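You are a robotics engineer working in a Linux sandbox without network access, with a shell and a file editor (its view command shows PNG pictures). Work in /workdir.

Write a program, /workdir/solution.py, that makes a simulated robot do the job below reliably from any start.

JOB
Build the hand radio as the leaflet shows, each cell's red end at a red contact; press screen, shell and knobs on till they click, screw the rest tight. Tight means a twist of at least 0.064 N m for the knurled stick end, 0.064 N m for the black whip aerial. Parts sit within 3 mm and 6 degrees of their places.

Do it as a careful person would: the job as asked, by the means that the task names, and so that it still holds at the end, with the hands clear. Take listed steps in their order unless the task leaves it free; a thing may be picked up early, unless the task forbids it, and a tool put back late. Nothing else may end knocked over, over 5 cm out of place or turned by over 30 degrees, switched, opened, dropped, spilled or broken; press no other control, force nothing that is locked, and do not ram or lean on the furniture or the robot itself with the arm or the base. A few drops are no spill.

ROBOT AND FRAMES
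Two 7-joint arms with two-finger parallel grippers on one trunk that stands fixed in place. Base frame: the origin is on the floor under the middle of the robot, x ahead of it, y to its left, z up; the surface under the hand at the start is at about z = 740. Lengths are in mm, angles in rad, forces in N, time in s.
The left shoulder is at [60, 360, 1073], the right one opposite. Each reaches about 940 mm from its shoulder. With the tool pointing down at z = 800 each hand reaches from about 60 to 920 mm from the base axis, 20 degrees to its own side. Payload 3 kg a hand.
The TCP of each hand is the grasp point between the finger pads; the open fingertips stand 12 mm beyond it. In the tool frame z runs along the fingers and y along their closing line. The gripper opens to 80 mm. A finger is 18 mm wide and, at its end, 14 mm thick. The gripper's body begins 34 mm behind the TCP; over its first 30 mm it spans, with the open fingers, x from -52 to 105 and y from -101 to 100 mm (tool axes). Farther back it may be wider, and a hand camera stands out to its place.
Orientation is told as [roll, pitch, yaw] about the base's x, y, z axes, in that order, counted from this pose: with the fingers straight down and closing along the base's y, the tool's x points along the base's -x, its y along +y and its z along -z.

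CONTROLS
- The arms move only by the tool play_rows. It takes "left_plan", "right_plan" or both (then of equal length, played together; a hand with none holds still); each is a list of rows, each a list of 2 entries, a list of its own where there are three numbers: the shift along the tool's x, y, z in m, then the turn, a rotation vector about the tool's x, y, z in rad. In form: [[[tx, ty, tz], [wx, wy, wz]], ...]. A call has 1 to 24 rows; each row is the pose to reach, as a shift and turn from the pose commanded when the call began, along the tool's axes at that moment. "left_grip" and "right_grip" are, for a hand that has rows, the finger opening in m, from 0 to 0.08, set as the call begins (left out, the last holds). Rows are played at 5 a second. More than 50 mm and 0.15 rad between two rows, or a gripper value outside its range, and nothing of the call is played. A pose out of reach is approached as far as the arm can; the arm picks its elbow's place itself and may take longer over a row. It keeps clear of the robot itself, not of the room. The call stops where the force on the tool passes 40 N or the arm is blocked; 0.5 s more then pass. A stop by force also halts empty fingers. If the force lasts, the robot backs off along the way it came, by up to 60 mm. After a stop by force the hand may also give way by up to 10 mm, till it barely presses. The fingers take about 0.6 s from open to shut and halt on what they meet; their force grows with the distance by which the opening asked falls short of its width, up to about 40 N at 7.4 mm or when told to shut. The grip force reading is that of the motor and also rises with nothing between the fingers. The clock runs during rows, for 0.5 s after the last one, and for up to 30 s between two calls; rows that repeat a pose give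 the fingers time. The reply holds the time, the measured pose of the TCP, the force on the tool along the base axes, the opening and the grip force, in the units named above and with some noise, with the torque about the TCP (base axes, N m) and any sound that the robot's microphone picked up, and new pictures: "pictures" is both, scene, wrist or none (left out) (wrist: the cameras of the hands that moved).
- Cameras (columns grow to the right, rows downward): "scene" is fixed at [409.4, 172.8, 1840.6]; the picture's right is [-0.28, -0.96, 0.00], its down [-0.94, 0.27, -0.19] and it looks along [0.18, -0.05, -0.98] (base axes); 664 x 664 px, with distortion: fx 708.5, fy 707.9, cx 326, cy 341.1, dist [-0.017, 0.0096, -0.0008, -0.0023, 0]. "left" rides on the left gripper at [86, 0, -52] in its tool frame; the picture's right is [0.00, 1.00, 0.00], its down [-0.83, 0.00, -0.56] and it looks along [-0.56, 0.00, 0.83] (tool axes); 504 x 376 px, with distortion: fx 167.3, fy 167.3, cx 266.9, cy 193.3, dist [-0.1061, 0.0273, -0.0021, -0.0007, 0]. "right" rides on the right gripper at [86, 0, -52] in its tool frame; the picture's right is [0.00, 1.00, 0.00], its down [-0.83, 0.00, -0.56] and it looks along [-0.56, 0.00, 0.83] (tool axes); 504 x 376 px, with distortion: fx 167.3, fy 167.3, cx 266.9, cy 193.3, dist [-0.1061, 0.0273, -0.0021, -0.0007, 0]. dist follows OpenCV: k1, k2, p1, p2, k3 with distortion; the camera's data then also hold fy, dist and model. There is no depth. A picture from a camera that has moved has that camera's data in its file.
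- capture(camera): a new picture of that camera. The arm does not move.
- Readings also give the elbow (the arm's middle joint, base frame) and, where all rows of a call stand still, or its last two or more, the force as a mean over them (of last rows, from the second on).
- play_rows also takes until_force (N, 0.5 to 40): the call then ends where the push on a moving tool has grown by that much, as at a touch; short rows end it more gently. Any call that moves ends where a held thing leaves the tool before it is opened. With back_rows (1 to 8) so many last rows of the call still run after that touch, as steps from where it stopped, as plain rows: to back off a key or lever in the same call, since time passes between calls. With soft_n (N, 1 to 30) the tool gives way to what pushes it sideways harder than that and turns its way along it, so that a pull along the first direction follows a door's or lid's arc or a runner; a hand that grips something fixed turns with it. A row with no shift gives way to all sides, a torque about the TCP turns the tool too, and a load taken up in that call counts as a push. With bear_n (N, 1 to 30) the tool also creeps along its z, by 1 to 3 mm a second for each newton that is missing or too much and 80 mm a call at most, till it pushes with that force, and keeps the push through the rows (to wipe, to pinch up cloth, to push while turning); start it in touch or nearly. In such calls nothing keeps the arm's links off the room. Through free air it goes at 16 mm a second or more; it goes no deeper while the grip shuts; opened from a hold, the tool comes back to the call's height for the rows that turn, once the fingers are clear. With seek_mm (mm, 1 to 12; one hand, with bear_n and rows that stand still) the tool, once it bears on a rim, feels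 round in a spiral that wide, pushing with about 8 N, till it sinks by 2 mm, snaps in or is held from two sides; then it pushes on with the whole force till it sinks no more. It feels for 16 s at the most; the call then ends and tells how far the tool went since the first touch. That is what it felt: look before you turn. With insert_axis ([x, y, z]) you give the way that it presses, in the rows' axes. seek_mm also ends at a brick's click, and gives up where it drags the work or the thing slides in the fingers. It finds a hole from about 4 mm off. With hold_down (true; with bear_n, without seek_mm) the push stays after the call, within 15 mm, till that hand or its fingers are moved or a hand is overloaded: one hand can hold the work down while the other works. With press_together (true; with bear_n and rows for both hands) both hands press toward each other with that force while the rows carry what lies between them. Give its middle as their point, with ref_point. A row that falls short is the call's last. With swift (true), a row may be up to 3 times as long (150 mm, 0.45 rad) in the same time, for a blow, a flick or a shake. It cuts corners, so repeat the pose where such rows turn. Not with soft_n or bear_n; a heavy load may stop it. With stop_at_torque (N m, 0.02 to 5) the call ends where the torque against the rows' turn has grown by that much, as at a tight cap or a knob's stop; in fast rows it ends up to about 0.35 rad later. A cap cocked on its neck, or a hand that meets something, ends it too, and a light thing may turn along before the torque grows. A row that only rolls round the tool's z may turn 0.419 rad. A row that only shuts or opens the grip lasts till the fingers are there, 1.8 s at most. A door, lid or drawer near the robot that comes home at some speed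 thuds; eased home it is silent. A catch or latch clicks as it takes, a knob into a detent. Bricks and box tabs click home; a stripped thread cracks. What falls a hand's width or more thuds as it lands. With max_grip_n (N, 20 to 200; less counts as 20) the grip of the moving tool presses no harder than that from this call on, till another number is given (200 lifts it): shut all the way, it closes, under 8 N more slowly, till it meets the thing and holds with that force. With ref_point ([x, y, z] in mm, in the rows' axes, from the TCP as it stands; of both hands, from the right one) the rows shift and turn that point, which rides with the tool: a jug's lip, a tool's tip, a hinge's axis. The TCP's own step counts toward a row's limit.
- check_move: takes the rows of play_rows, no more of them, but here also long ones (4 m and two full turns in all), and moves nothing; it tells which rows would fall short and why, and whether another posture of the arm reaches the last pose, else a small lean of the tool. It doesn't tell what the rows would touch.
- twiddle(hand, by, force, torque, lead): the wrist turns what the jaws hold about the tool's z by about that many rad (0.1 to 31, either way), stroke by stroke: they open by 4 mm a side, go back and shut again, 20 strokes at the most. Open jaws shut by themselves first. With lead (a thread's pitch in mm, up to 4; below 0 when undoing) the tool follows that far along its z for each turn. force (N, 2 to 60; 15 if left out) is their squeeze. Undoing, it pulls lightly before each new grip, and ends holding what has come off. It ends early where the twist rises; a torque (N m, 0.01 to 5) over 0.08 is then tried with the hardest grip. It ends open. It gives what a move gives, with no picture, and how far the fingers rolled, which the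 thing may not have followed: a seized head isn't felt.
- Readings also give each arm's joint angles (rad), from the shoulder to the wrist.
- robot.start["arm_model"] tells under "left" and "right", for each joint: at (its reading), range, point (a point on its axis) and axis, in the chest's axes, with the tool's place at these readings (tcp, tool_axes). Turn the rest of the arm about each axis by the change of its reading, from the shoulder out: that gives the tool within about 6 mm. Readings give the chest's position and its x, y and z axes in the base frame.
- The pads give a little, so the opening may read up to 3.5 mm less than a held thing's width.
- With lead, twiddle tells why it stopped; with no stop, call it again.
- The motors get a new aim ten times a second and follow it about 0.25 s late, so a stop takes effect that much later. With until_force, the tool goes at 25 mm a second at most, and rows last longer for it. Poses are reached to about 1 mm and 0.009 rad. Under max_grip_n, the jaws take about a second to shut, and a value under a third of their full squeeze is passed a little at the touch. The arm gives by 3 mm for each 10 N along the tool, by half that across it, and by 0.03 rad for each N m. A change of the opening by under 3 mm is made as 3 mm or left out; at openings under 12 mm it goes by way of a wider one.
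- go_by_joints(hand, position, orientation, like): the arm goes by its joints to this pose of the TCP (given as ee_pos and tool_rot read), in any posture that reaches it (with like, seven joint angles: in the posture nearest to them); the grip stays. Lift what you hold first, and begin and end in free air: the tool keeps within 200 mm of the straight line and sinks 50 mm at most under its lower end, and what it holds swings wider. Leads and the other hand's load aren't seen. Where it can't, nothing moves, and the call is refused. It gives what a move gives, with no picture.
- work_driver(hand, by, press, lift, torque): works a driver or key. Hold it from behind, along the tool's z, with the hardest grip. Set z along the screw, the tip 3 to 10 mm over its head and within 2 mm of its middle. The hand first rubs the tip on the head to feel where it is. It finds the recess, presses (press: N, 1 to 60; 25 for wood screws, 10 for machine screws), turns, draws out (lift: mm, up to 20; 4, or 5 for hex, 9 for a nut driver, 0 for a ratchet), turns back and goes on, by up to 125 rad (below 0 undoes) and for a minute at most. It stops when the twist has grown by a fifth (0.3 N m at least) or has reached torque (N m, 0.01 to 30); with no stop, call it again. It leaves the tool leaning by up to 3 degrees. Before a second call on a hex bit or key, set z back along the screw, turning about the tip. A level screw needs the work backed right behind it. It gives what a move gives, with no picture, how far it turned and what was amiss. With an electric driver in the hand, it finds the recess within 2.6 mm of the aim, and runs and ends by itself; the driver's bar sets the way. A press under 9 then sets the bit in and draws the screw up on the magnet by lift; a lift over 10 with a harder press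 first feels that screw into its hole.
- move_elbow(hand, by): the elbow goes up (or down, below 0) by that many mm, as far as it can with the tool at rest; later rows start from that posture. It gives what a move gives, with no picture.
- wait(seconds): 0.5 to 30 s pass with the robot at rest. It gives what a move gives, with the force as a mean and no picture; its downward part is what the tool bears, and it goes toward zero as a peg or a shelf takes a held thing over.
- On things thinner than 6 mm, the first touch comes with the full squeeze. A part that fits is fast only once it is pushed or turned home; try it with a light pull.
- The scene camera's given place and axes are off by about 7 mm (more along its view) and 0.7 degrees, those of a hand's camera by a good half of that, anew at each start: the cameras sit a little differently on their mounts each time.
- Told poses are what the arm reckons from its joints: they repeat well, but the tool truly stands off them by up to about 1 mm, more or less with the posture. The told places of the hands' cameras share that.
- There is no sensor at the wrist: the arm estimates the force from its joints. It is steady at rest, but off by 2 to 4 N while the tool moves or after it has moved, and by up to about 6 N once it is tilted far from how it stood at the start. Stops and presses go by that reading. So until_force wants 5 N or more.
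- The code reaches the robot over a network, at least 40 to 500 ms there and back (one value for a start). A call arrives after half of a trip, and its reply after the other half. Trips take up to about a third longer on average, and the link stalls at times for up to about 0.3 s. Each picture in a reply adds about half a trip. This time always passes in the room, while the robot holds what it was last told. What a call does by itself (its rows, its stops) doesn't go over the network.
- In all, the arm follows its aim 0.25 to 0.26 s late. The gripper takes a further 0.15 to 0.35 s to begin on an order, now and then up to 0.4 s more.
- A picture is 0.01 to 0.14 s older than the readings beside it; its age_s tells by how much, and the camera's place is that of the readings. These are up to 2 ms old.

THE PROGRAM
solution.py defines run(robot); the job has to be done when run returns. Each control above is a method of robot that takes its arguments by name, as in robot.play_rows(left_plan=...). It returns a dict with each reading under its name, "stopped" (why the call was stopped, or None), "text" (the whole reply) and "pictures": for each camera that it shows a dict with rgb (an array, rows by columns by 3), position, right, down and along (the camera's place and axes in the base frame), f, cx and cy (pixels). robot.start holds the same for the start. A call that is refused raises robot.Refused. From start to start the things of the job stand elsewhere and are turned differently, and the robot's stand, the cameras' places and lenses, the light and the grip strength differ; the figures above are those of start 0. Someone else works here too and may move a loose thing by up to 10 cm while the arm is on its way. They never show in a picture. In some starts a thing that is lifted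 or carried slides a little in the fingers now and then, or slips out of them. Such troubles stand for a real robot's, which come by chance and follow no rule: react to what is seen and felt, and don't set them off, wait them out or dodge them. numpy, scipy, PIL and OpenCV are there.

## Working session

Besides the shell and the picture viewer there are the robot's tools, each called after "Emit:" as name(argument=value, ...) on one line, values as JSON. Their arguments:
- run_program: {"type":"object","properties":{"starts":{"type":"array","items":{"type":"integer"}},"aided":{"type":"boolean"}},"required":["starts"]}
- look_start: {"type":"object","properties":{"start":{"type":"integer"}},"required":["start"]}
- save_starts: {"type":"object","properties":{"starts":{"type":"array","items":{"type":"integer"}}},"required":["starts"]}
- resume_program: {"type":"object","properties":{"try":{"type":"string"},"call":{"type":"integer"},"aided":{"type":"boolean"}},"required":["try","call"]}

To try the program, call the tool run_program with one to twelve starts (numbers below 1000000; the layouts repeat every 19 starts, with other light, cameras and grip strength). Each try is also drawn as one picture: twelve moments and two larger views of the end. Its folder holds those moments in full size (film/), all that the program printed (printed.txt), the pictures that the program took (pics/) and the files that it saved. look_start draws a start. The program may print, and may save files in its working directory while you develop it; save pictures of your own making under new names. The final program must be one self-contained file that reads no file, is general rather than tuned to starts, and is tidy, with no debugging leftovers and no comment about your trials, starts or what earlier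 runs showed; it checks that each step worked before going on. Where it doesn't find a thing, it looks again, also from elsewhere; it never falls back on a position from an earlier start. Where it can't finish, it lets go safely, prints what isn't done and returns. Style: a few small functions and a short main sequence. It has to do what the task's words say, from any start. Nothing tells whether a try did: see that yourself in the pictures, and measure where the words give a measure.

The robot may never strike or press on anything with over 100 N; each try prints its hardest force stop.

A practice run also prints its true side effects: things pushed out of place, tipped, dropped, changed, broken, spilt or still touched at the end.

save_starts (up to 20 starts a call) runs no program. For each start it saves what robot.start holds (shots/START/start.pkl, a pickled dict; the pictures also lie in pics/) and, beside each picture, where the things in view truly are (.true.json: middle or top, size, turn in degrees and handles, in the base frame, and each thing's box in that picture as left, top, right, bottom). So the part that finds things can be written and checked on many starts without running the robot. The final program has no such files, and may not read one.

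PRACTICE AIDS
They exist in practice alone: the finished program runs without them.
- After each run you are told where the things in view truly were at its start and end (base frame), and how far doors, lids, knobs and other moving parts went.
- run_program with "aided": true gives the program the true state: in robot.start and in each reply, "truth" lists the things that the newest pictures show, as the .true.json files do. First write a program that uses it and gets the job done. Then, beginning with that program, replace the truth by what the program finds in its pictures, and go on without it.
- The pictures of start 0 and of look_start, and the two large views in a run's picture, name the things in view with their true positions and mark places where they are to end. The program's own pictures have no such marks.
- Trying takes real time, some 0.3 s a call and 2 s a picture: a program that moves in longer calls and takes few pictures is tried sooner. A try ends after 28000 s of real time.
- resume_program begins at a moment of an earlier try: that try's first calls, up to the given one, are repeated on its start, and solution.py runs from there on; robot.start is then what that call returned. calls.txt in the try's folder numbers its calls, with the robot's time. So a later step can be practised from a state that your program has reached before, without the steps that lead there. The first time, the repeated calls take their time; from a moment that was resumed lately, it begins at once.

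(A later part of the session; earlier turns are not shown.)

View /workdir/v/m0.png

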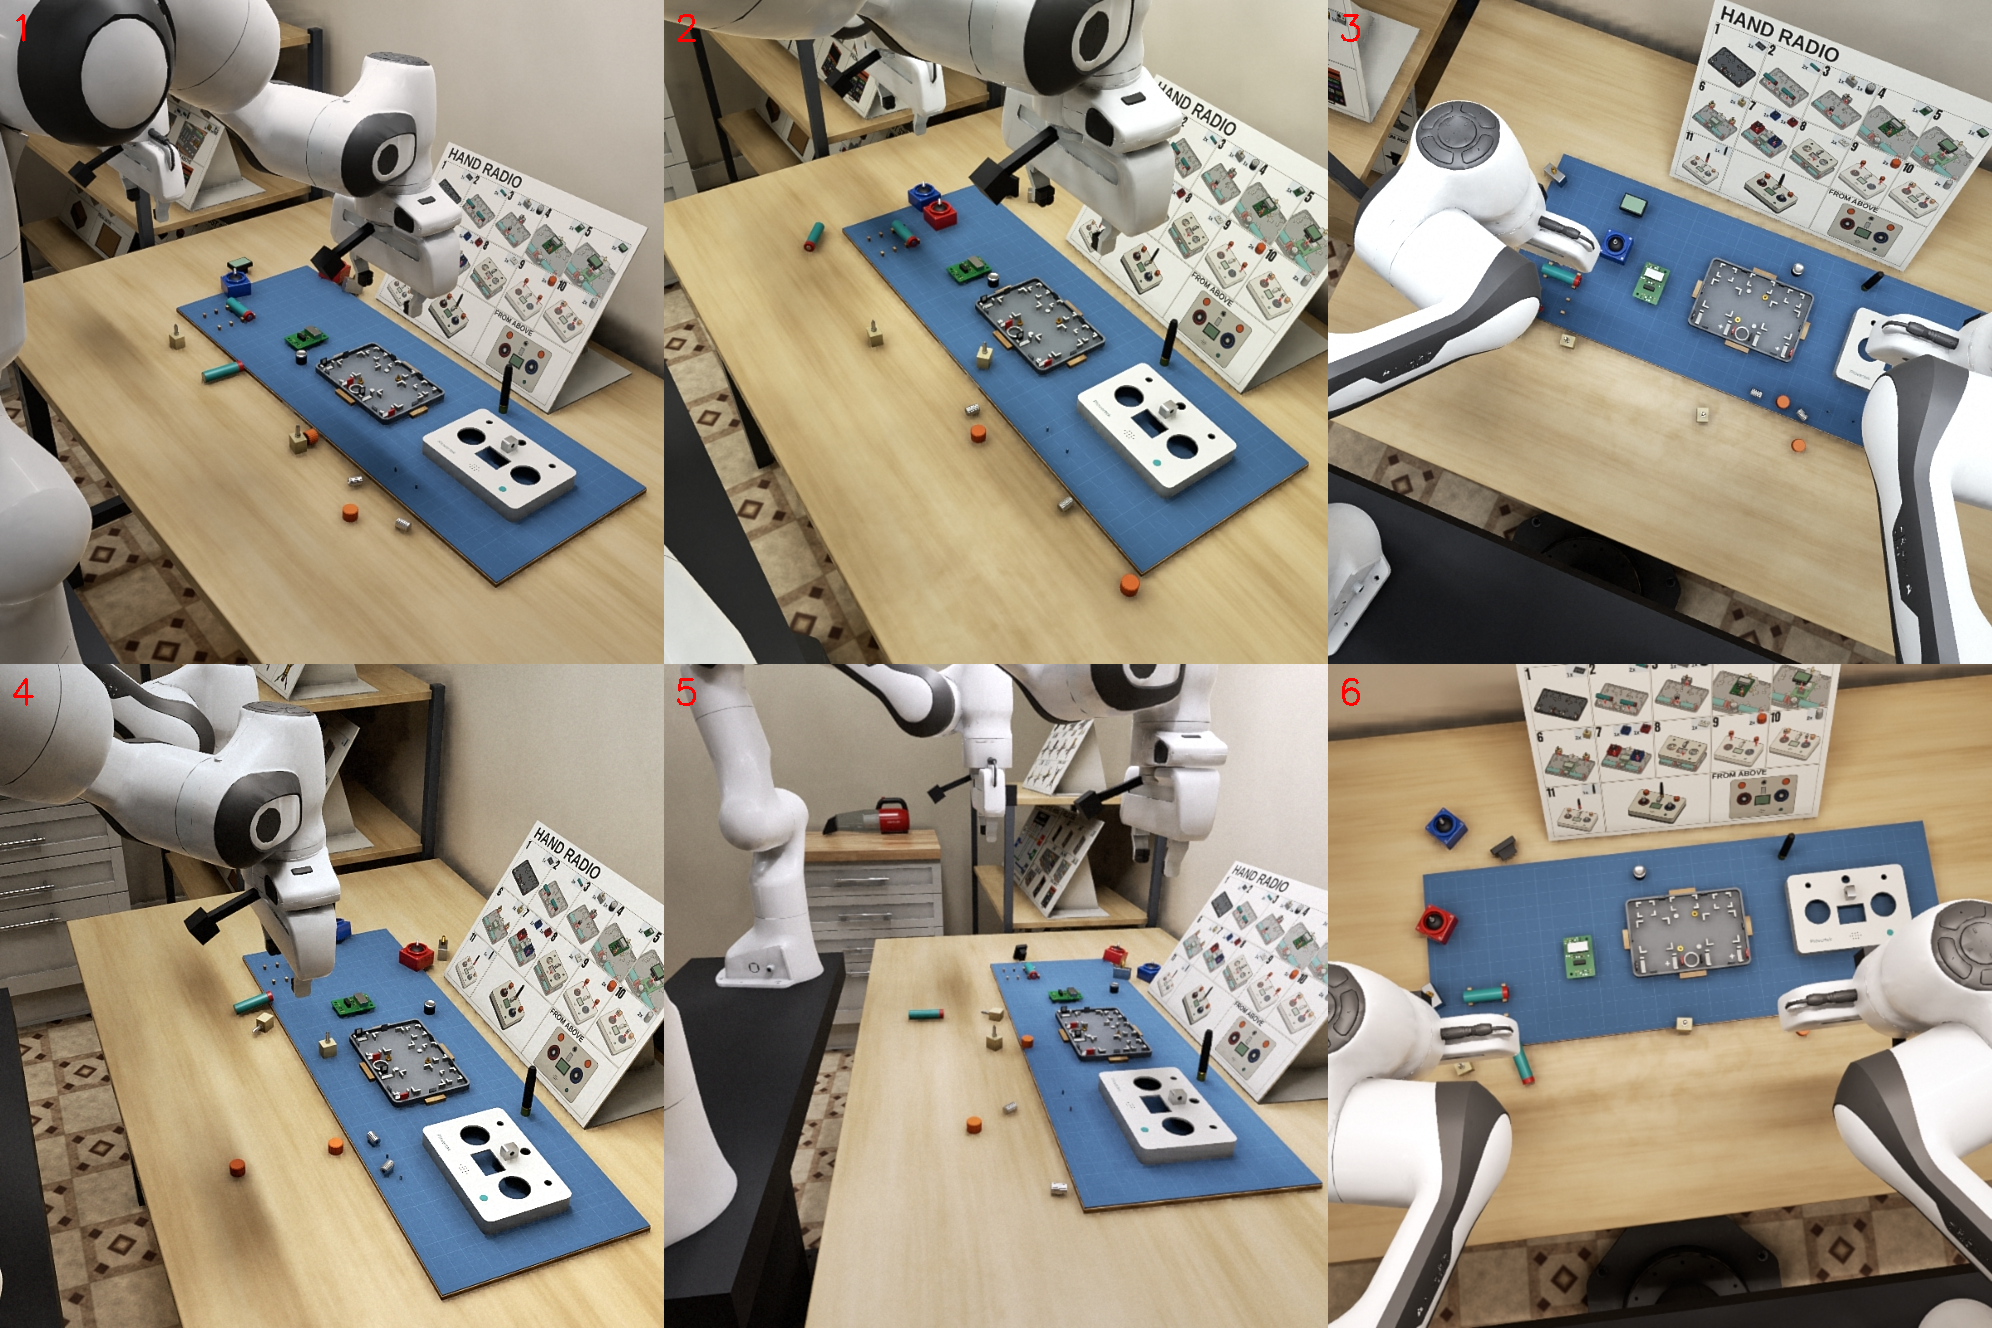

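View /workdir/v/m1.png

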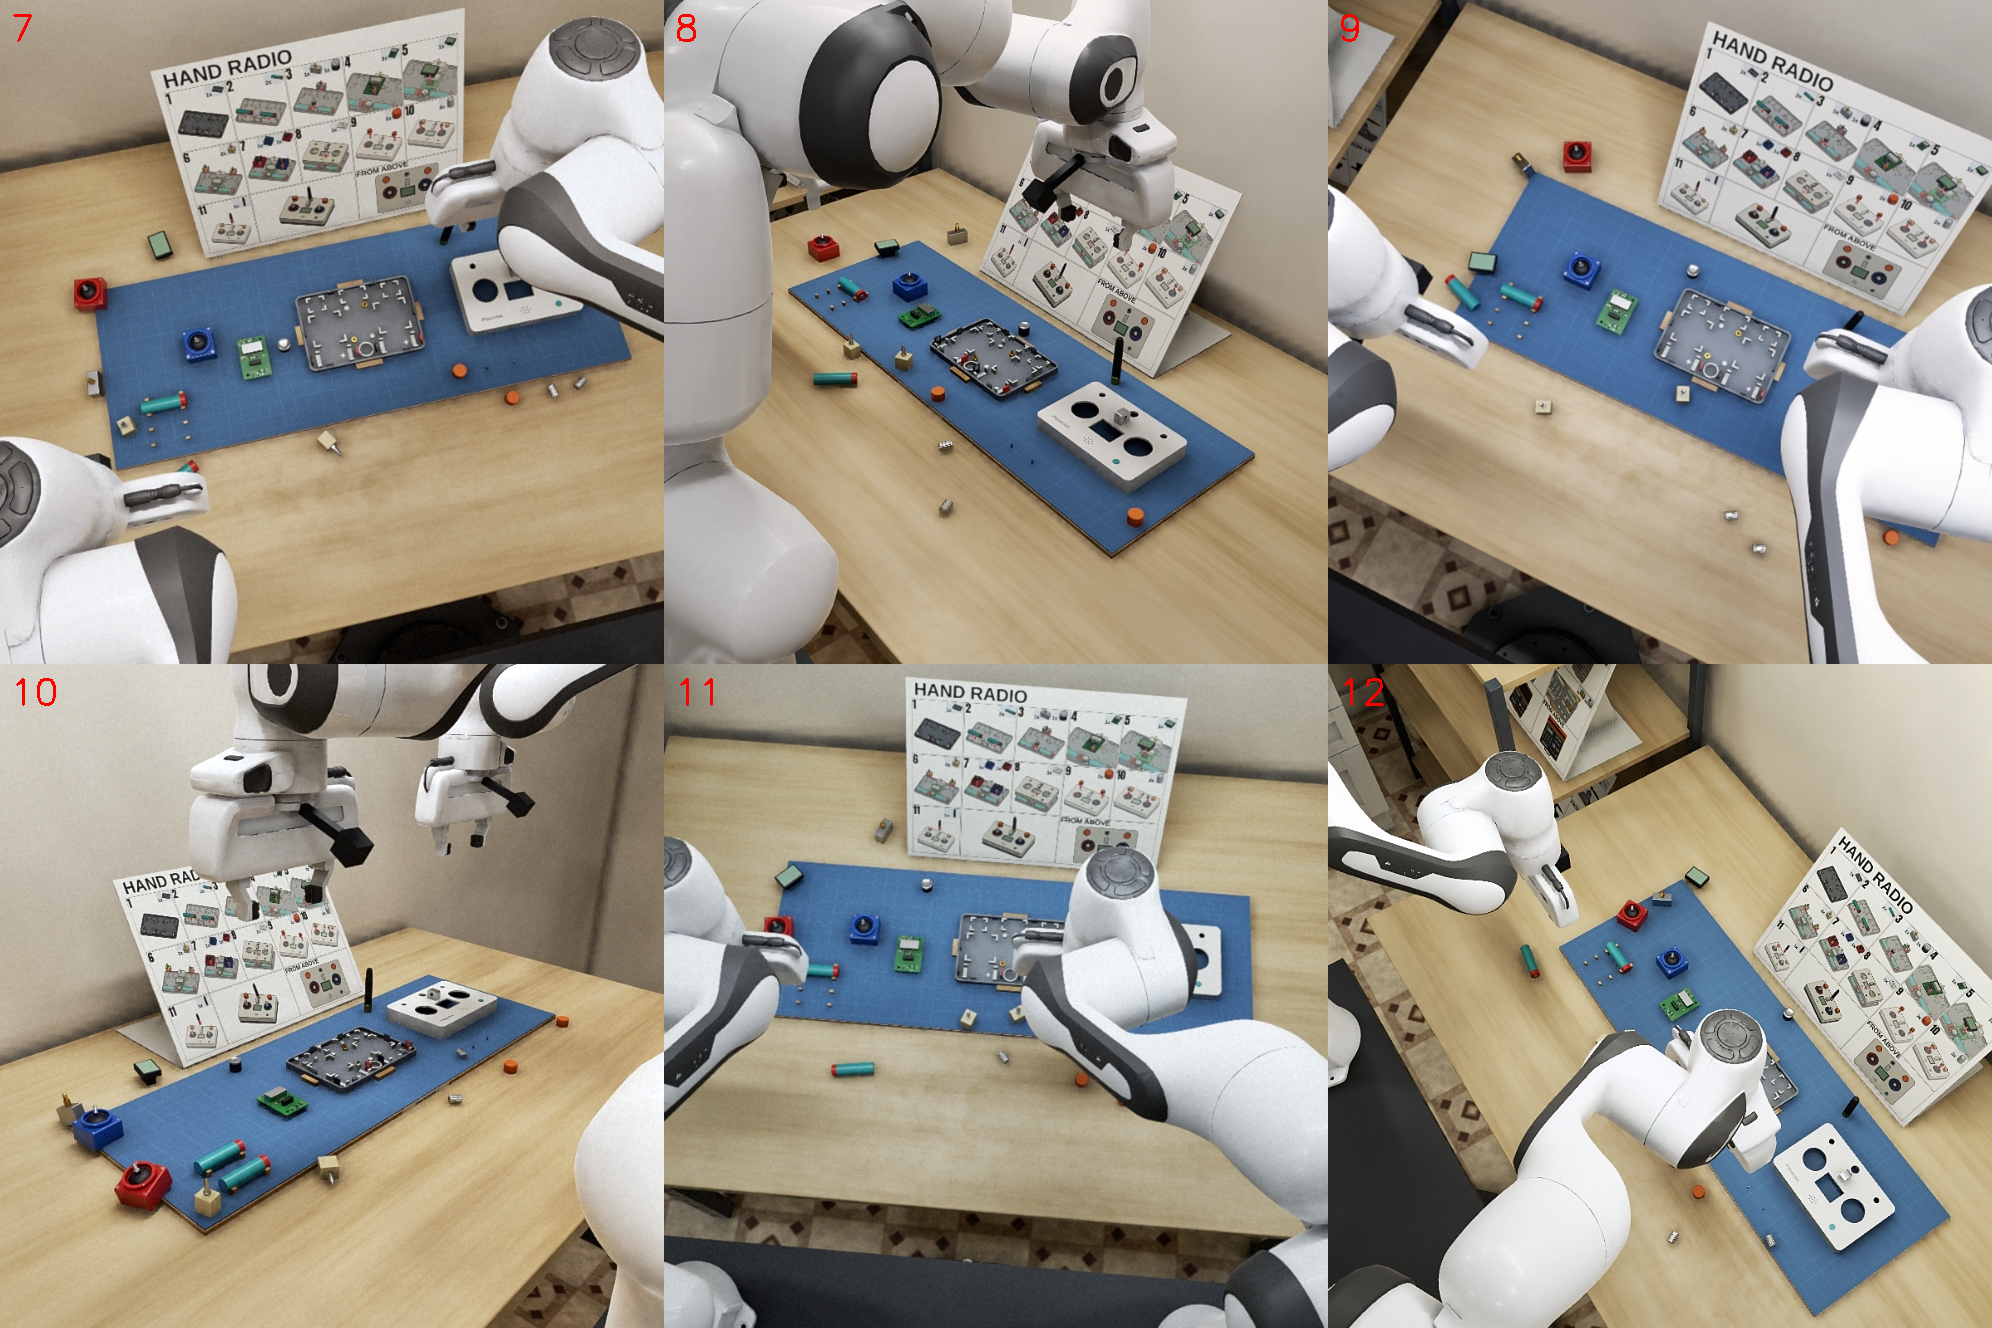

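View /workdir/v/m2.png

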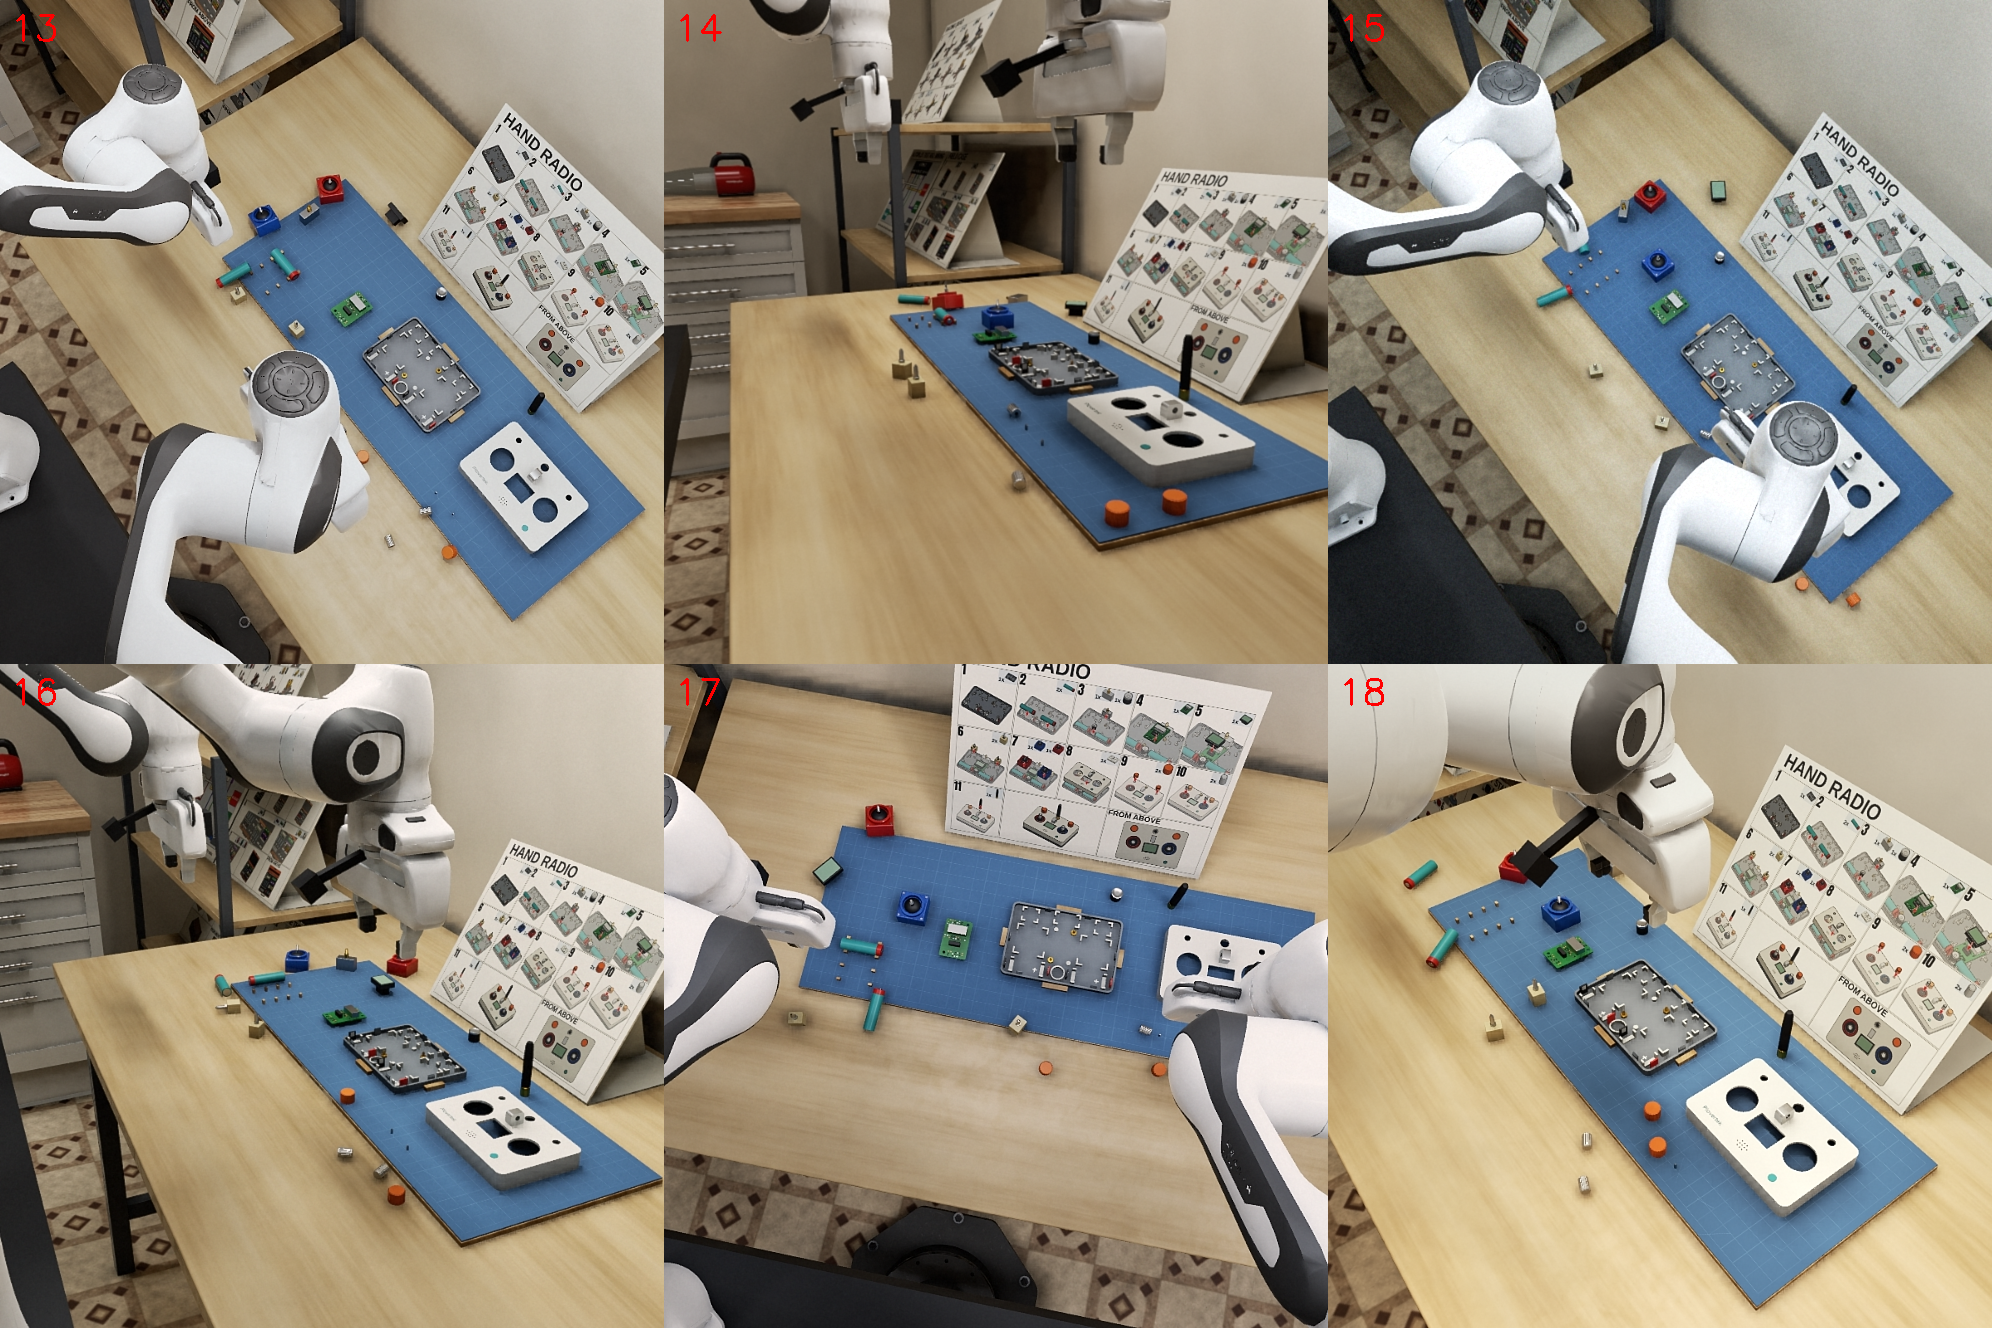

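Emit:
look_start(start=14)

```text
clock: 0.0
left_ee_pos: [467.5, 274.1, 1034.5]
left_tool_rot: [0.0, -0.002, 0.0]
left_contact_force: [0.0, 0.0, 0.0]
left_torque: [0.0, 0.0, 0.0]
left_gripper_width: 80.0
left_finger_force: 0.1
left_joint angles: [0.086, -0.356, 0.119, 2.545, 0.051, 0.949, 0.168]
left_elbow: [26.2, 353.0, 1397.9]
right_ee_pos: [605.8, -172.8, 1043.4]
right_tool_rot: [0.0, 0.0, 0.0]
right_contact_force: [0.0, 0.0, 0.0]
right_torque: [0.0, 0.0, 0.0]
right_gripper_width: 80.0
right_finger_force: 0.2
right_joint angles: [0.253, 0.113, 0.08, 2.0, -0.01, 1.028, 0.339]
right_elbow: [172.0, -324.0, 1378.1]
chest position: [-0.0, -0.0, 1073.1]
chest axes: [[1.0, 0.0, 0.0], [0.0, 1.0, 0.0], [0.0, 0.0, 1.0]]
pictures: runs/002_start14/pics/000_scene.png, runs/002_start14/pics/000_right.png, runs/002_start14/pics/000_left.png
```

```bash
cd /workdir; cat > devlib.py <<'EOF'
import numpy as np, time, pickle, os
from scipy.spatial.transform import Rotation as Rot
R0=np.diag([-1.,1,-1])
def rot(rpy): return Rot.from_euler('xyz',rpy).as_matrix()@R0
def rpy(R): return Rot.from_matrix(R@R0).as_euler('xyz')
class Bot:
    def __init__(s,robot):
        s.r=robot; s.last=robot.start; s.log=[]
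        s.cmd={h:s.pose(h) for h in('left','right')}
    def pose(s,h): return np.array(s.last[h+'_ee_pos'],float),rot(s.last[h+'_tool_rot'])
    def call(s,name,**k):
        t=time.time(); r=getattr(s.r,name)(**k)
        if 'left_ee_pos' in r: s.last=r
        s.dt=time.time()-t
        return r
    def move(s,h,p,R=None,step=45,astep=.13,hold=0,base=None,**k):
        p0,Ra=base or s.pose(h)
        if R is None: R=Ra
        d=Ra.T@(np.array(p,float)-p0); w=Rot.from_matrix(Ra.T@R).as_rotvec()
        n=max(1,int(np.ceil(max(np.linalg.norm(d)/step,np.linalg.norm(w)/astep))))
        if n+hold>24:
            s.move(h,p0+Ra@d/2,Ra@Rot.from_rotvec(w/2).as_matrix(),step,astep)
            return s.move(h,p,R,step,astep,hold,**k)
        rows=[[list(d*i/n/1000),list(w*i/n)] for i in list(range(1,n+1))+[n]*hold]
        if 'grip' in k: k[h+'_grip']=k.pop('grip')/1000
        r=s.call('play_rows',**{h+'_plan':rows},**k)
        q,Q=s.pose(h)
        print(f'move {h} n={n} dt={s.dt:.1f} clk={r["clock"]} err',np.round(q-p,1),np.round(Rot.from_matrix(Q@R.T).as_rotvec(),3),'F',r[h+'_contact_force'],'w',r[h+'_gripper_width'],r['stopped'],flush=True)
        return r
    def snap(s,h,tag=''):
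        r=s.call('capture',camera=h)
        s.log.append((tag,h,r)); return r
    def save(s,f): pickle.dump(s.log,open(f,'wb'))
EOF
cat > solution.py <<'EOF'
import os,sys,time
def run(robot):
    print(os.getcwd(), os.listdir('.'), __file__, os.cpu_count(), sys.version)
    print(os.path.exists('/workdir/devlib.py'))
    sys.path.insert(0,'/workdir')
    from devlib import Bot,rot,np
    b=Bot(robot)
    print(robot.start.get('truth'))
    r=b.move('left',[560,330,950],rot([0,0,0]))
    print(r['text'])
    r=b.snap('left'); print(r['text'],r.keys(),b.dt)
    b.move('right',[690,40,860],rot([0,0,0]))
    b.snap('right')
    b.move('right',[720,40,810],rot([0,0,0]))
    b.snap('right')
    b.move('right',[740,40,830],rot([0,0.5,0]))
    b.snap('right')
    b.move('right',[820,100,950],rot([0,-0.5,0]))
    b.snap('right')
    b.move('right',[820,0,950],rot([0,-0.5,0]))
    b.snap('right')
    b.move('right',[800,50,880],rot([0,-0.5,0]))
    b.snap('right')
    b.snap('scene');print(b.dt)
    b.save('log.pkl')
EOF
```

```text
(no output)
```

Emit:
run_program(starts=[0], aided=true)

```text
start 0: the program ran to its end; ended at 14 s after 15 calls; force stops 0; side effects: none; picture: runs/003_start0/film.png
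truly, at the start (base frame, mm): round cell middle [535.0, 378.0, 749.0], turned 106.0 degrees; red stick gimbal middle [719.0, 432.0, 773.0], turned 113.0 degrees; trim pot middle [539.0, 156.0, 761.0], turned -134.0 degrees; round cell middle [639.0, 355.0, 758.0], turned -90.0 degrees; blue stick gimbal middle [898.0, 415.0, 764.0], turned -51.0 degrees; trim pot middle [614.0, 430.0, 770.0], turned 25.0 degrees; small speaker middle [778.0, 181.0, 758.0], turned -10.0 degrees; main circuit board middle [681.0, 215.0, 761.0], turned -90.0 degrees; sender module middle [867.0, 321.0, 749.0], turned -44.0 degrees; radio screen middle [790.0, 290.0, 761.0], turned -90.0 degrees; upper radio shell middle [705.0, -195.0, 769.0], turned -90.0 degrees; orange trim knob middle [602.0, 90.0, 756.0], turned -24.0 degrees; orange trim knob middle [446.0, -63.0, 747.0], turned 19.0 degrees; knurled stick end middle [534.0, 29.0, 746.0], turned -105.0 degrees; knurled stick end middle [544.0, -131.0, 746.0], turned 162.0 degrees; black whip aerial middle [805.0, -110.0, 790.0], turned -90.0 degrees
truly, at the end (base frame, mm): round cell middle [535.0, 378.0, 749.0], turned 106.0 degrees; red stick gimbal middle [719.0, 432.0, 773.0], turned 113.0 degrees; trim pot middle [539.0, 156.0, 761.0], turned -134.0 degrees; round cell middle [639.0, 355.0, 758.0], turned -90.0 degrees; blue stick gimbal middle [898.0, 415.0, 764.0], turned -51.0 degrees; trim pot middle [614.0, 430.0, 770.0], turned 25.0 degrees; small speaker middle [778.0, 181.0, 758.0], turned -10.0 degrees; main circuit board middle [681.0, 215.0, 761.0], turned -90.0 degrees; sender module middle [867.0, 321.0, 749.0], turned -44.0 degrees; radio screen middle [790.0, 290.0, 761.0], turned -90.0 degrees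; upper radio shell middle [705.0, -195.0, 769.0], turned -90.0 degrees; orange trim knob middle [602.0, 90.0, 756.0], turned -24.0 degrees; orange trim knob middle [446.0, -63.0, 747.0], turned 19.0 degrees; knurled stick end middle [534.0, 29.0, 746.0], turned -105.0 degrees; knurled stick end middle [544.0, -131.0, 746.0], turned 162.0 degrees; black whip aerial middle [805.0, -110.0, 790.0], turned -90.0 degrees
er radio shell', 'centre': [705.0, -195.0, 769.0], 'size': [176.0, 120.0, 40.0], 'yaw': -90.0, 'tilt': 0, 'foot_top_z': [749.0, 789.0]}, {'name': 'orange trim knob', 'centre': [602.0, 90.0, 756.0], 'size': [20.0, 20.0, 15.0], 'yaw': -24.0, 'tilt': 0, 'foot_top_z': [749.0, 764.0]}, {'name': 'orange trim knob', 'centre': [446.0, -63.0, 747.0], 'size': [20.0, 20.0, 15.0], 'yaw': 19.0, 'tilt': 0, 'foot_top_z': [740.0, 755.0]}, {'name': 'knurled stick end', 'centre': [534.0, 29.0, 746.0], 'size': [12.0, 12.0, 18.0], 'yaw': -105.0, 'tilt': 90, 'foot_top_z': [739.0, 753.0]}, {'name': 'knurled stick end', 'centre': [544.0, -131.0, 746.0], 'size': [12.0, 12.0, 18.0], 'yaw': 162.0, 'tilt': 90, 'foot_top_z': [738.0, 754.0]}, {'name': 'black whip aerial', 'centre': [805.0, -110.0, 790.0], 'size': [13.0, 13.0, 83.0], 'yaw': -90.0, 'tilt': 0, 'foot_top_z': [749.0, 832.0]}]
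move left n=3 dt=1.4 clk=1.4 err [-0.5  0.  -0.1] [-0.     0.004  0.004] F [-0.7, 0.0, 0.2] w 80.0 None
clock: 1.4
left_ee_pos: [559.5, 330.0, 949.9]
left_tool_rot: [0.0, 0.004, 0.004]
left_contact_force: [-0.7, 0.0, 0.2]
left_torque: [-0.26, -0.24, 0.04]
left_gripper_width: 80.0
left_finger_force: 0.1
left_joint angles: [-0.03, 0.038, 0.089, 2.367, -0.003, 0.742, 0.065]
left_elbow: [154.1, 355.1, 1385.8]
right_ee_pos: [480.1, -70.6, 998.6]
right_tool_rot: [0.0, 0.0, 0.0]
right_contact_force: [-0.1, -0.2, 0.1]
right_torque: [0.07, 0.17, 0.19]
right_gripper_width: 80.0
right_finger_force: 0.1
right_joint angles: [0.49, -0.021, 0.113, 2.295, 0.003, 0.867, 0.6]
right_elbow: [122.1, -316.1, 1391.0]
left joints allow a turn about the tool's z of: [3.665, -1.92]
chest position: [-0.2, -0.3, 1073.1]
chest axes: [[1.0, -0.0001, 0.0003], [0.0001, 1.0, 0.0001], [-0.0003, -0.0001, 1.0]]
taken dict_keys(['stopped', 'text', 'taken', 'truth', 'pictures']) 1.550729751586914
move right n=7 dt=2.1 clk=4.1 err [-0.7 -0.2 -0.8] [-0.002  0.002  0.002] F [-0.6, -1.3, -0.2] w 80.0 None
move right n=2 dt=1.3 clk=5.7 err [0.9 0.1 0.6] [0.    0.002 0.   ] F [-0.1, -0.4, 0.9] w 80.0 None
move right n=4 dt=1.5 clk=7.4 err [-14.   -0.8 -13.1] [ 0.002 -0.337  0.001] F [-0.3, 0.1, 0.7] w 80.0 None
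move right n=6 dt=2.7 clk=9.7 err [-12.9  -7.5 -14.7] [ 0.002  0.076 -0.003] F [-0.1, -0.1, 0.5] w 80.0 None
move right n=3 dt=1.8 clk=11.7 err [-0.1  0.2 -0.1] [ 0.002 -0.005  0.001] F [1.7, -0.9, 1.2] w 80.0 None
move right n=2 dt=1.2 clk=13.4 err [ 0.7 -0.7  0.3] [ 0.     0.001 -0.002] F [0.9, -1.2, 2.2] w 80.0 None
1.437394380569458
```

```bash
cd /workdir; ls -R runs/003_start0; cut -c1-400 runs/003_start0/printed.txt | head -5; cat runs/003_start0/calls.txt | cut -c1-200; python3 -c "
import cv2,numpy as np,glob
f=sorted(glob.glob('runs/003_start0/pics/*.png'))
print(f)
ims=[cv2.imread(x) for x in f if 'scene' not in x][-6:]
cv2.imwrite('v/a.png',np.vstack([np.hstack(ims[:3]),np.hstack(ims[3:])]))
"
```

```text
runs/003_start0:
calls.txt
film
film.png
log.pkl
pics
printed.txt
solution.py

runs/003_start0/film:
00_0s.png
01_0s.png
02_6s.png
03_6s.png
04_6s.png
05_12s.png
06_12s.png
07_14s.png
08_14s.png
09_14s.png
10_14s.png
11_14s.png

runs/003_start0/pics:
000_left.json
000_left.png
000_right.json
000_right.png
000_scene.json
000_scene.png
002_left.json
002_left.png
004_right.json
004_right.png
007_right.json
007_right.png
009_right.json
009_right.png
011_right.json
011_right.png
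014_right.json
014_right.png
016_right.json
016_right.png
017_scene.json
017_scene.png
/workdir/runs/003_start0 ['.link', 'solution.py', 'printed.txt', 'pics'] solution.py 2 3.13.15 (main, Aug  5 2026, 12:25:43) [GCC 15.3.0]
True
[{'name': 'round cell', 'centre': [535.0, 378.0, 749.0], 'size': [65.0, 18.0, 18.0], 'yaw': 106.0, 'tilt': 171, 'foot_top_z': [739.0, 759.0]}, {'name': 'red stick gimbal', 'centre': [719.0, 432.0, 773.0], 'size': [44.0, 44.0, 48.0], 'yaw': 113.0, 'tilt': 0, 'foot_top_z': [749.0, 797.0]}, {'name': 'trim pot', 'centre': [539.0, 156.0, 761.0], 'size': [22.0, 18.0, 42.0], 'yaw': -134.0, 'tilt': 0, 'fo
move left n=3 dt=1.4 clk=1.4 err [-0.5  0.  -0.1] [-0.     0.004  0.004] F [-0.7, 0.0, 0.2] w 80.0 None
clock: 1.4
1 1.4 s play_rows
2 1.7 s capture
3 4.1 s play_rows
4 4.4 s capture
5 5.7 s play_rows
6 5.9 s capture
7 7.4 s play_rows
8 7.6 s capture
9 9.7 s play_rows
10 10.0 s capture
11 11.7 s play_rows
12 11.9 s capture
13 13.4 s play_rows
14 13.6 s capture
15 14.0 s capture
['runs/003_start0/pics/000_left.png', 'runs/003_start0/pics/000_right.png', 'runs/003_start0/pics/000_scene.png', 'runs/003_start0/pics/002_left.png', 'runs/003_start0/pics/004_right.png', 'runs/003_start0/pics/007_right.png', 'runs/003_start0/pics/009_right.png', 'runs/003_start0/pics/011_right.png', 'runs/003_start0/pics/014_right.png', 'runs/003_start0/pics/016_right.png', 'runs/003_start0/pics/017_scene.png']
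```

View /workdir/v/a.png

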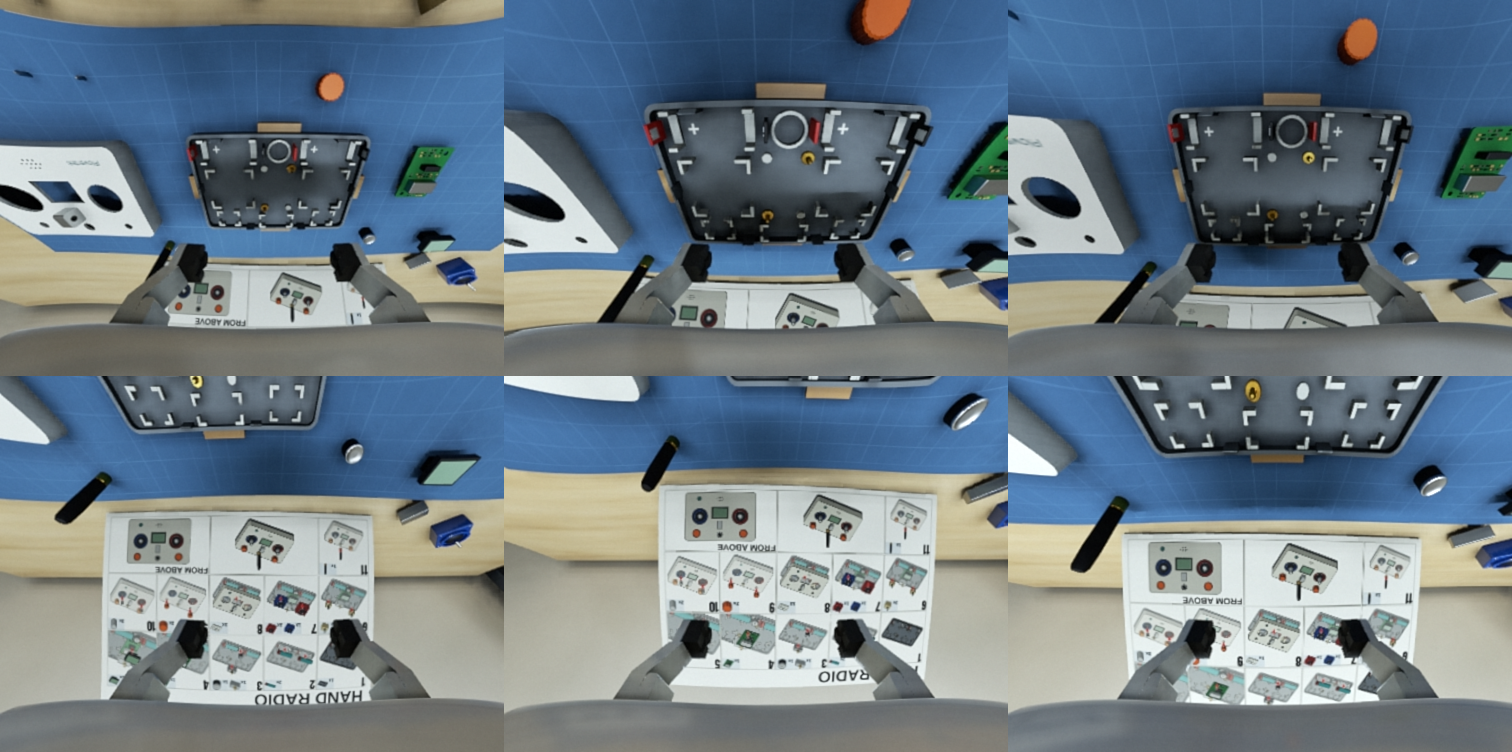

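```bash
cd /workdir; cat >> devlib.py <<'EOF'

SH={'left':np.array([60,360,1073.]),'right':np.array([60,-360,1073.])}
CAMP=np.array([86,0,-52.])
def Rz(a): return Rot.from_rotvec([0,0,a]).as_matrix()
def Ry(a): return Rot.from_rotvec([0,a,0]).as_matrix()
def reach(h,p,R):
    v=p-207*R[:,2]-SH[h]; a=v@R[:,2]
    return np.hypot(a,np.sqrt(v@v-a*a)-88)
def viewpose(T,spin,pitch,dist,ang=19):
    """pitch>0: camera side down"""
    R=Rz(spin)@Ry(-pitch)@R0
    a=np.radians(ang); d=R@np.array([-np.sin(a),0,np.cos(a)])
    return np.array(T,float)-dist*d-R@CAMP,R
def spin_of(h,p,R):
    z=R[:,2]; ax=np.cross([0,0,-1],z); s=np.linalg.norm(ax)
    L=ax/s*np.arctan2(s,-z[2]) if s>1e-9 else np.zeros(3)
    M=Rot.from_rotvec(-L).as_matrix()@R@R0
    sp=np.arctan2(M[1,0],M[0,0])
    az=np.arctan2(p[1]-SH[h][1],p[0]-SH[h][0])
    mid=az+(-0.785 if h=='left' else -0.785)
    return L,(sp-mid+np.pi)%(2*np.pi)+mid-np.pi,mid
def path(b,h,way,**k):
    p0,Ra=b.pose(h); rows=[]; pa=p0; La,sa,_=spin_of(h,p0,Ra)
    for p,R in way:
        p=np.array(p,float); L,s,_=spin_of(h,p,R)
        n=max(1,int(np.ceil(max(np.linalg.norm(p-pa)/45,(abs(s-sa)+np.linalg.norm(L-La))/.135))))
        for i in range(1,n+1):
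            t=i/n
            rows.append((pa+(p-pa)*t,Rot.from_rotvec(La+(L-La)*t).as_matrix()@Rz(sa+(s-sa)*t)@R0))
        pa,La,sa=p,L,s
    if 'grip' in k: k[h+'_grip']=k.pop('grip')/1000
    while rows:
        ch,rows=rows[:24],rows[24:]
        p0,Ra=b.pose(h)
        r=b.call('play_rows',**{h+'_plan':[[list(Ra.T@(q-p0)/1000),list(Rot.from_matrix(Ra.T@Q).as_rotvec())] for q,Q in ch]},**k)
        q,Q=b.pose(h)
        print(f'path {h} n={len(ch)} dt={b.dt:.1f} clk={r["clock"]} err',np.round(q-ch[-1][0],1),np.round(Rot.from_matrix(Q@ch[-1][1].T).as_rotvec(),3),'F',r[h+'_contact_force'],'w',r[h+'_gripper_width'],r['stopped'],r[h+'_joint angles'],flush=True)
        if r['stopped']: break
    return r
def goto(b,h,p,R,z=880):
    p0,Ra=b.pose(h)
    return path(b,h,[([p0[0],p0[1],max(z,p0[2])],Ra),([p[0],p[1],max(z,p[2])],R),(p,R)])
def look(b,h,tag,pics='wrist'):
    r=b.call('capture',camera=h)
    b.log.append((tag,h,dict(b.last,pictures=r['pictures'],truth=r.get('truth'))))
EOF
cat > solution.py <<'EOF'
import os,sys,time
def run(robot):
    sys.path.insert(0,'/workdir')
    from devlib import Bot,rot,np,viewpose,goto,path,look,reach,spin_of
    b=Bot(robot)
    T={}
    for t in robot.start['truth']: T.setdefault(t['name'],[]).append(t)
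    sh=np.array(T['upper radio shell'][0]['centre']); tray=np.array([sh[0],sh[1]+245,752])
    def views(h,tag,c,specs,zmin,z=860):
        for spin,pitch,dist in specs:
            while True:
                p,R=viewpose(c,spin,pitch,dist)
                if p[2]>=zmin: break
                dist+=3
            L,s,mid=spin_of(h,p,R)
            if reach(h,p,R)>710 or abs(s-mid)>2.7: print('skip',tag,spin); continue
            goto(b,h,p,R,z); look(b,h,tag)
    path(b,'left',[([450,380,1000],rot([0,0,0]))])
    views('right','tray',tray,[(0,0,170),(1.5,0,170),(-1.5,0,170),(-2.6,0,170)],850)
    views('right','tray',tray,[(-1.5,.3,130),(0,.3,110),(1.5,.3,130)],830)
    for dx,dy in[(-40,45),(-40,0),(-40,-45),(20,-45),(20,0),(20,45)]:
        views('right','tray',tray+[dx,dy,0],[(0,.1,70)],795,800)
    views('right','shell',sh,[(0,0,130),(0,.4,150),(1.5,.3,150),(-1.5,.3,150)],850)
    path(b,'right',[([400,-380,1000],rot([0,0,0]))])
    for n in['main circuit board','radio screen','red stick gimbal','sender module','small speaker','trim pot','round cell']:
        t=min(T[n],key=lambda t:t['centre'][0])
        views('left',n,t['centre'],[(0,.35,60),(1.3,.35,60),(-1.5,.35,60)],max(t['foot_top_z'][1]+22,812 if t['centre'][0]>600 else 0))
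    path(b,'left',[([450,380,1000],rot([0,0,0]))])
    for n in['orange trim knob','knurled stick end']:
        t=min(T[n],key=lambda t:t['centre'][0])
        a=np.radians(t['yaw'])
        views('right',n,t['centre'],[(a+k*np.pi/2,.35,50) for k in range(4)],t['foot_top_z'][1]+25)
    b.save('log.pkl')
EOF
```

```text
(no output)
```

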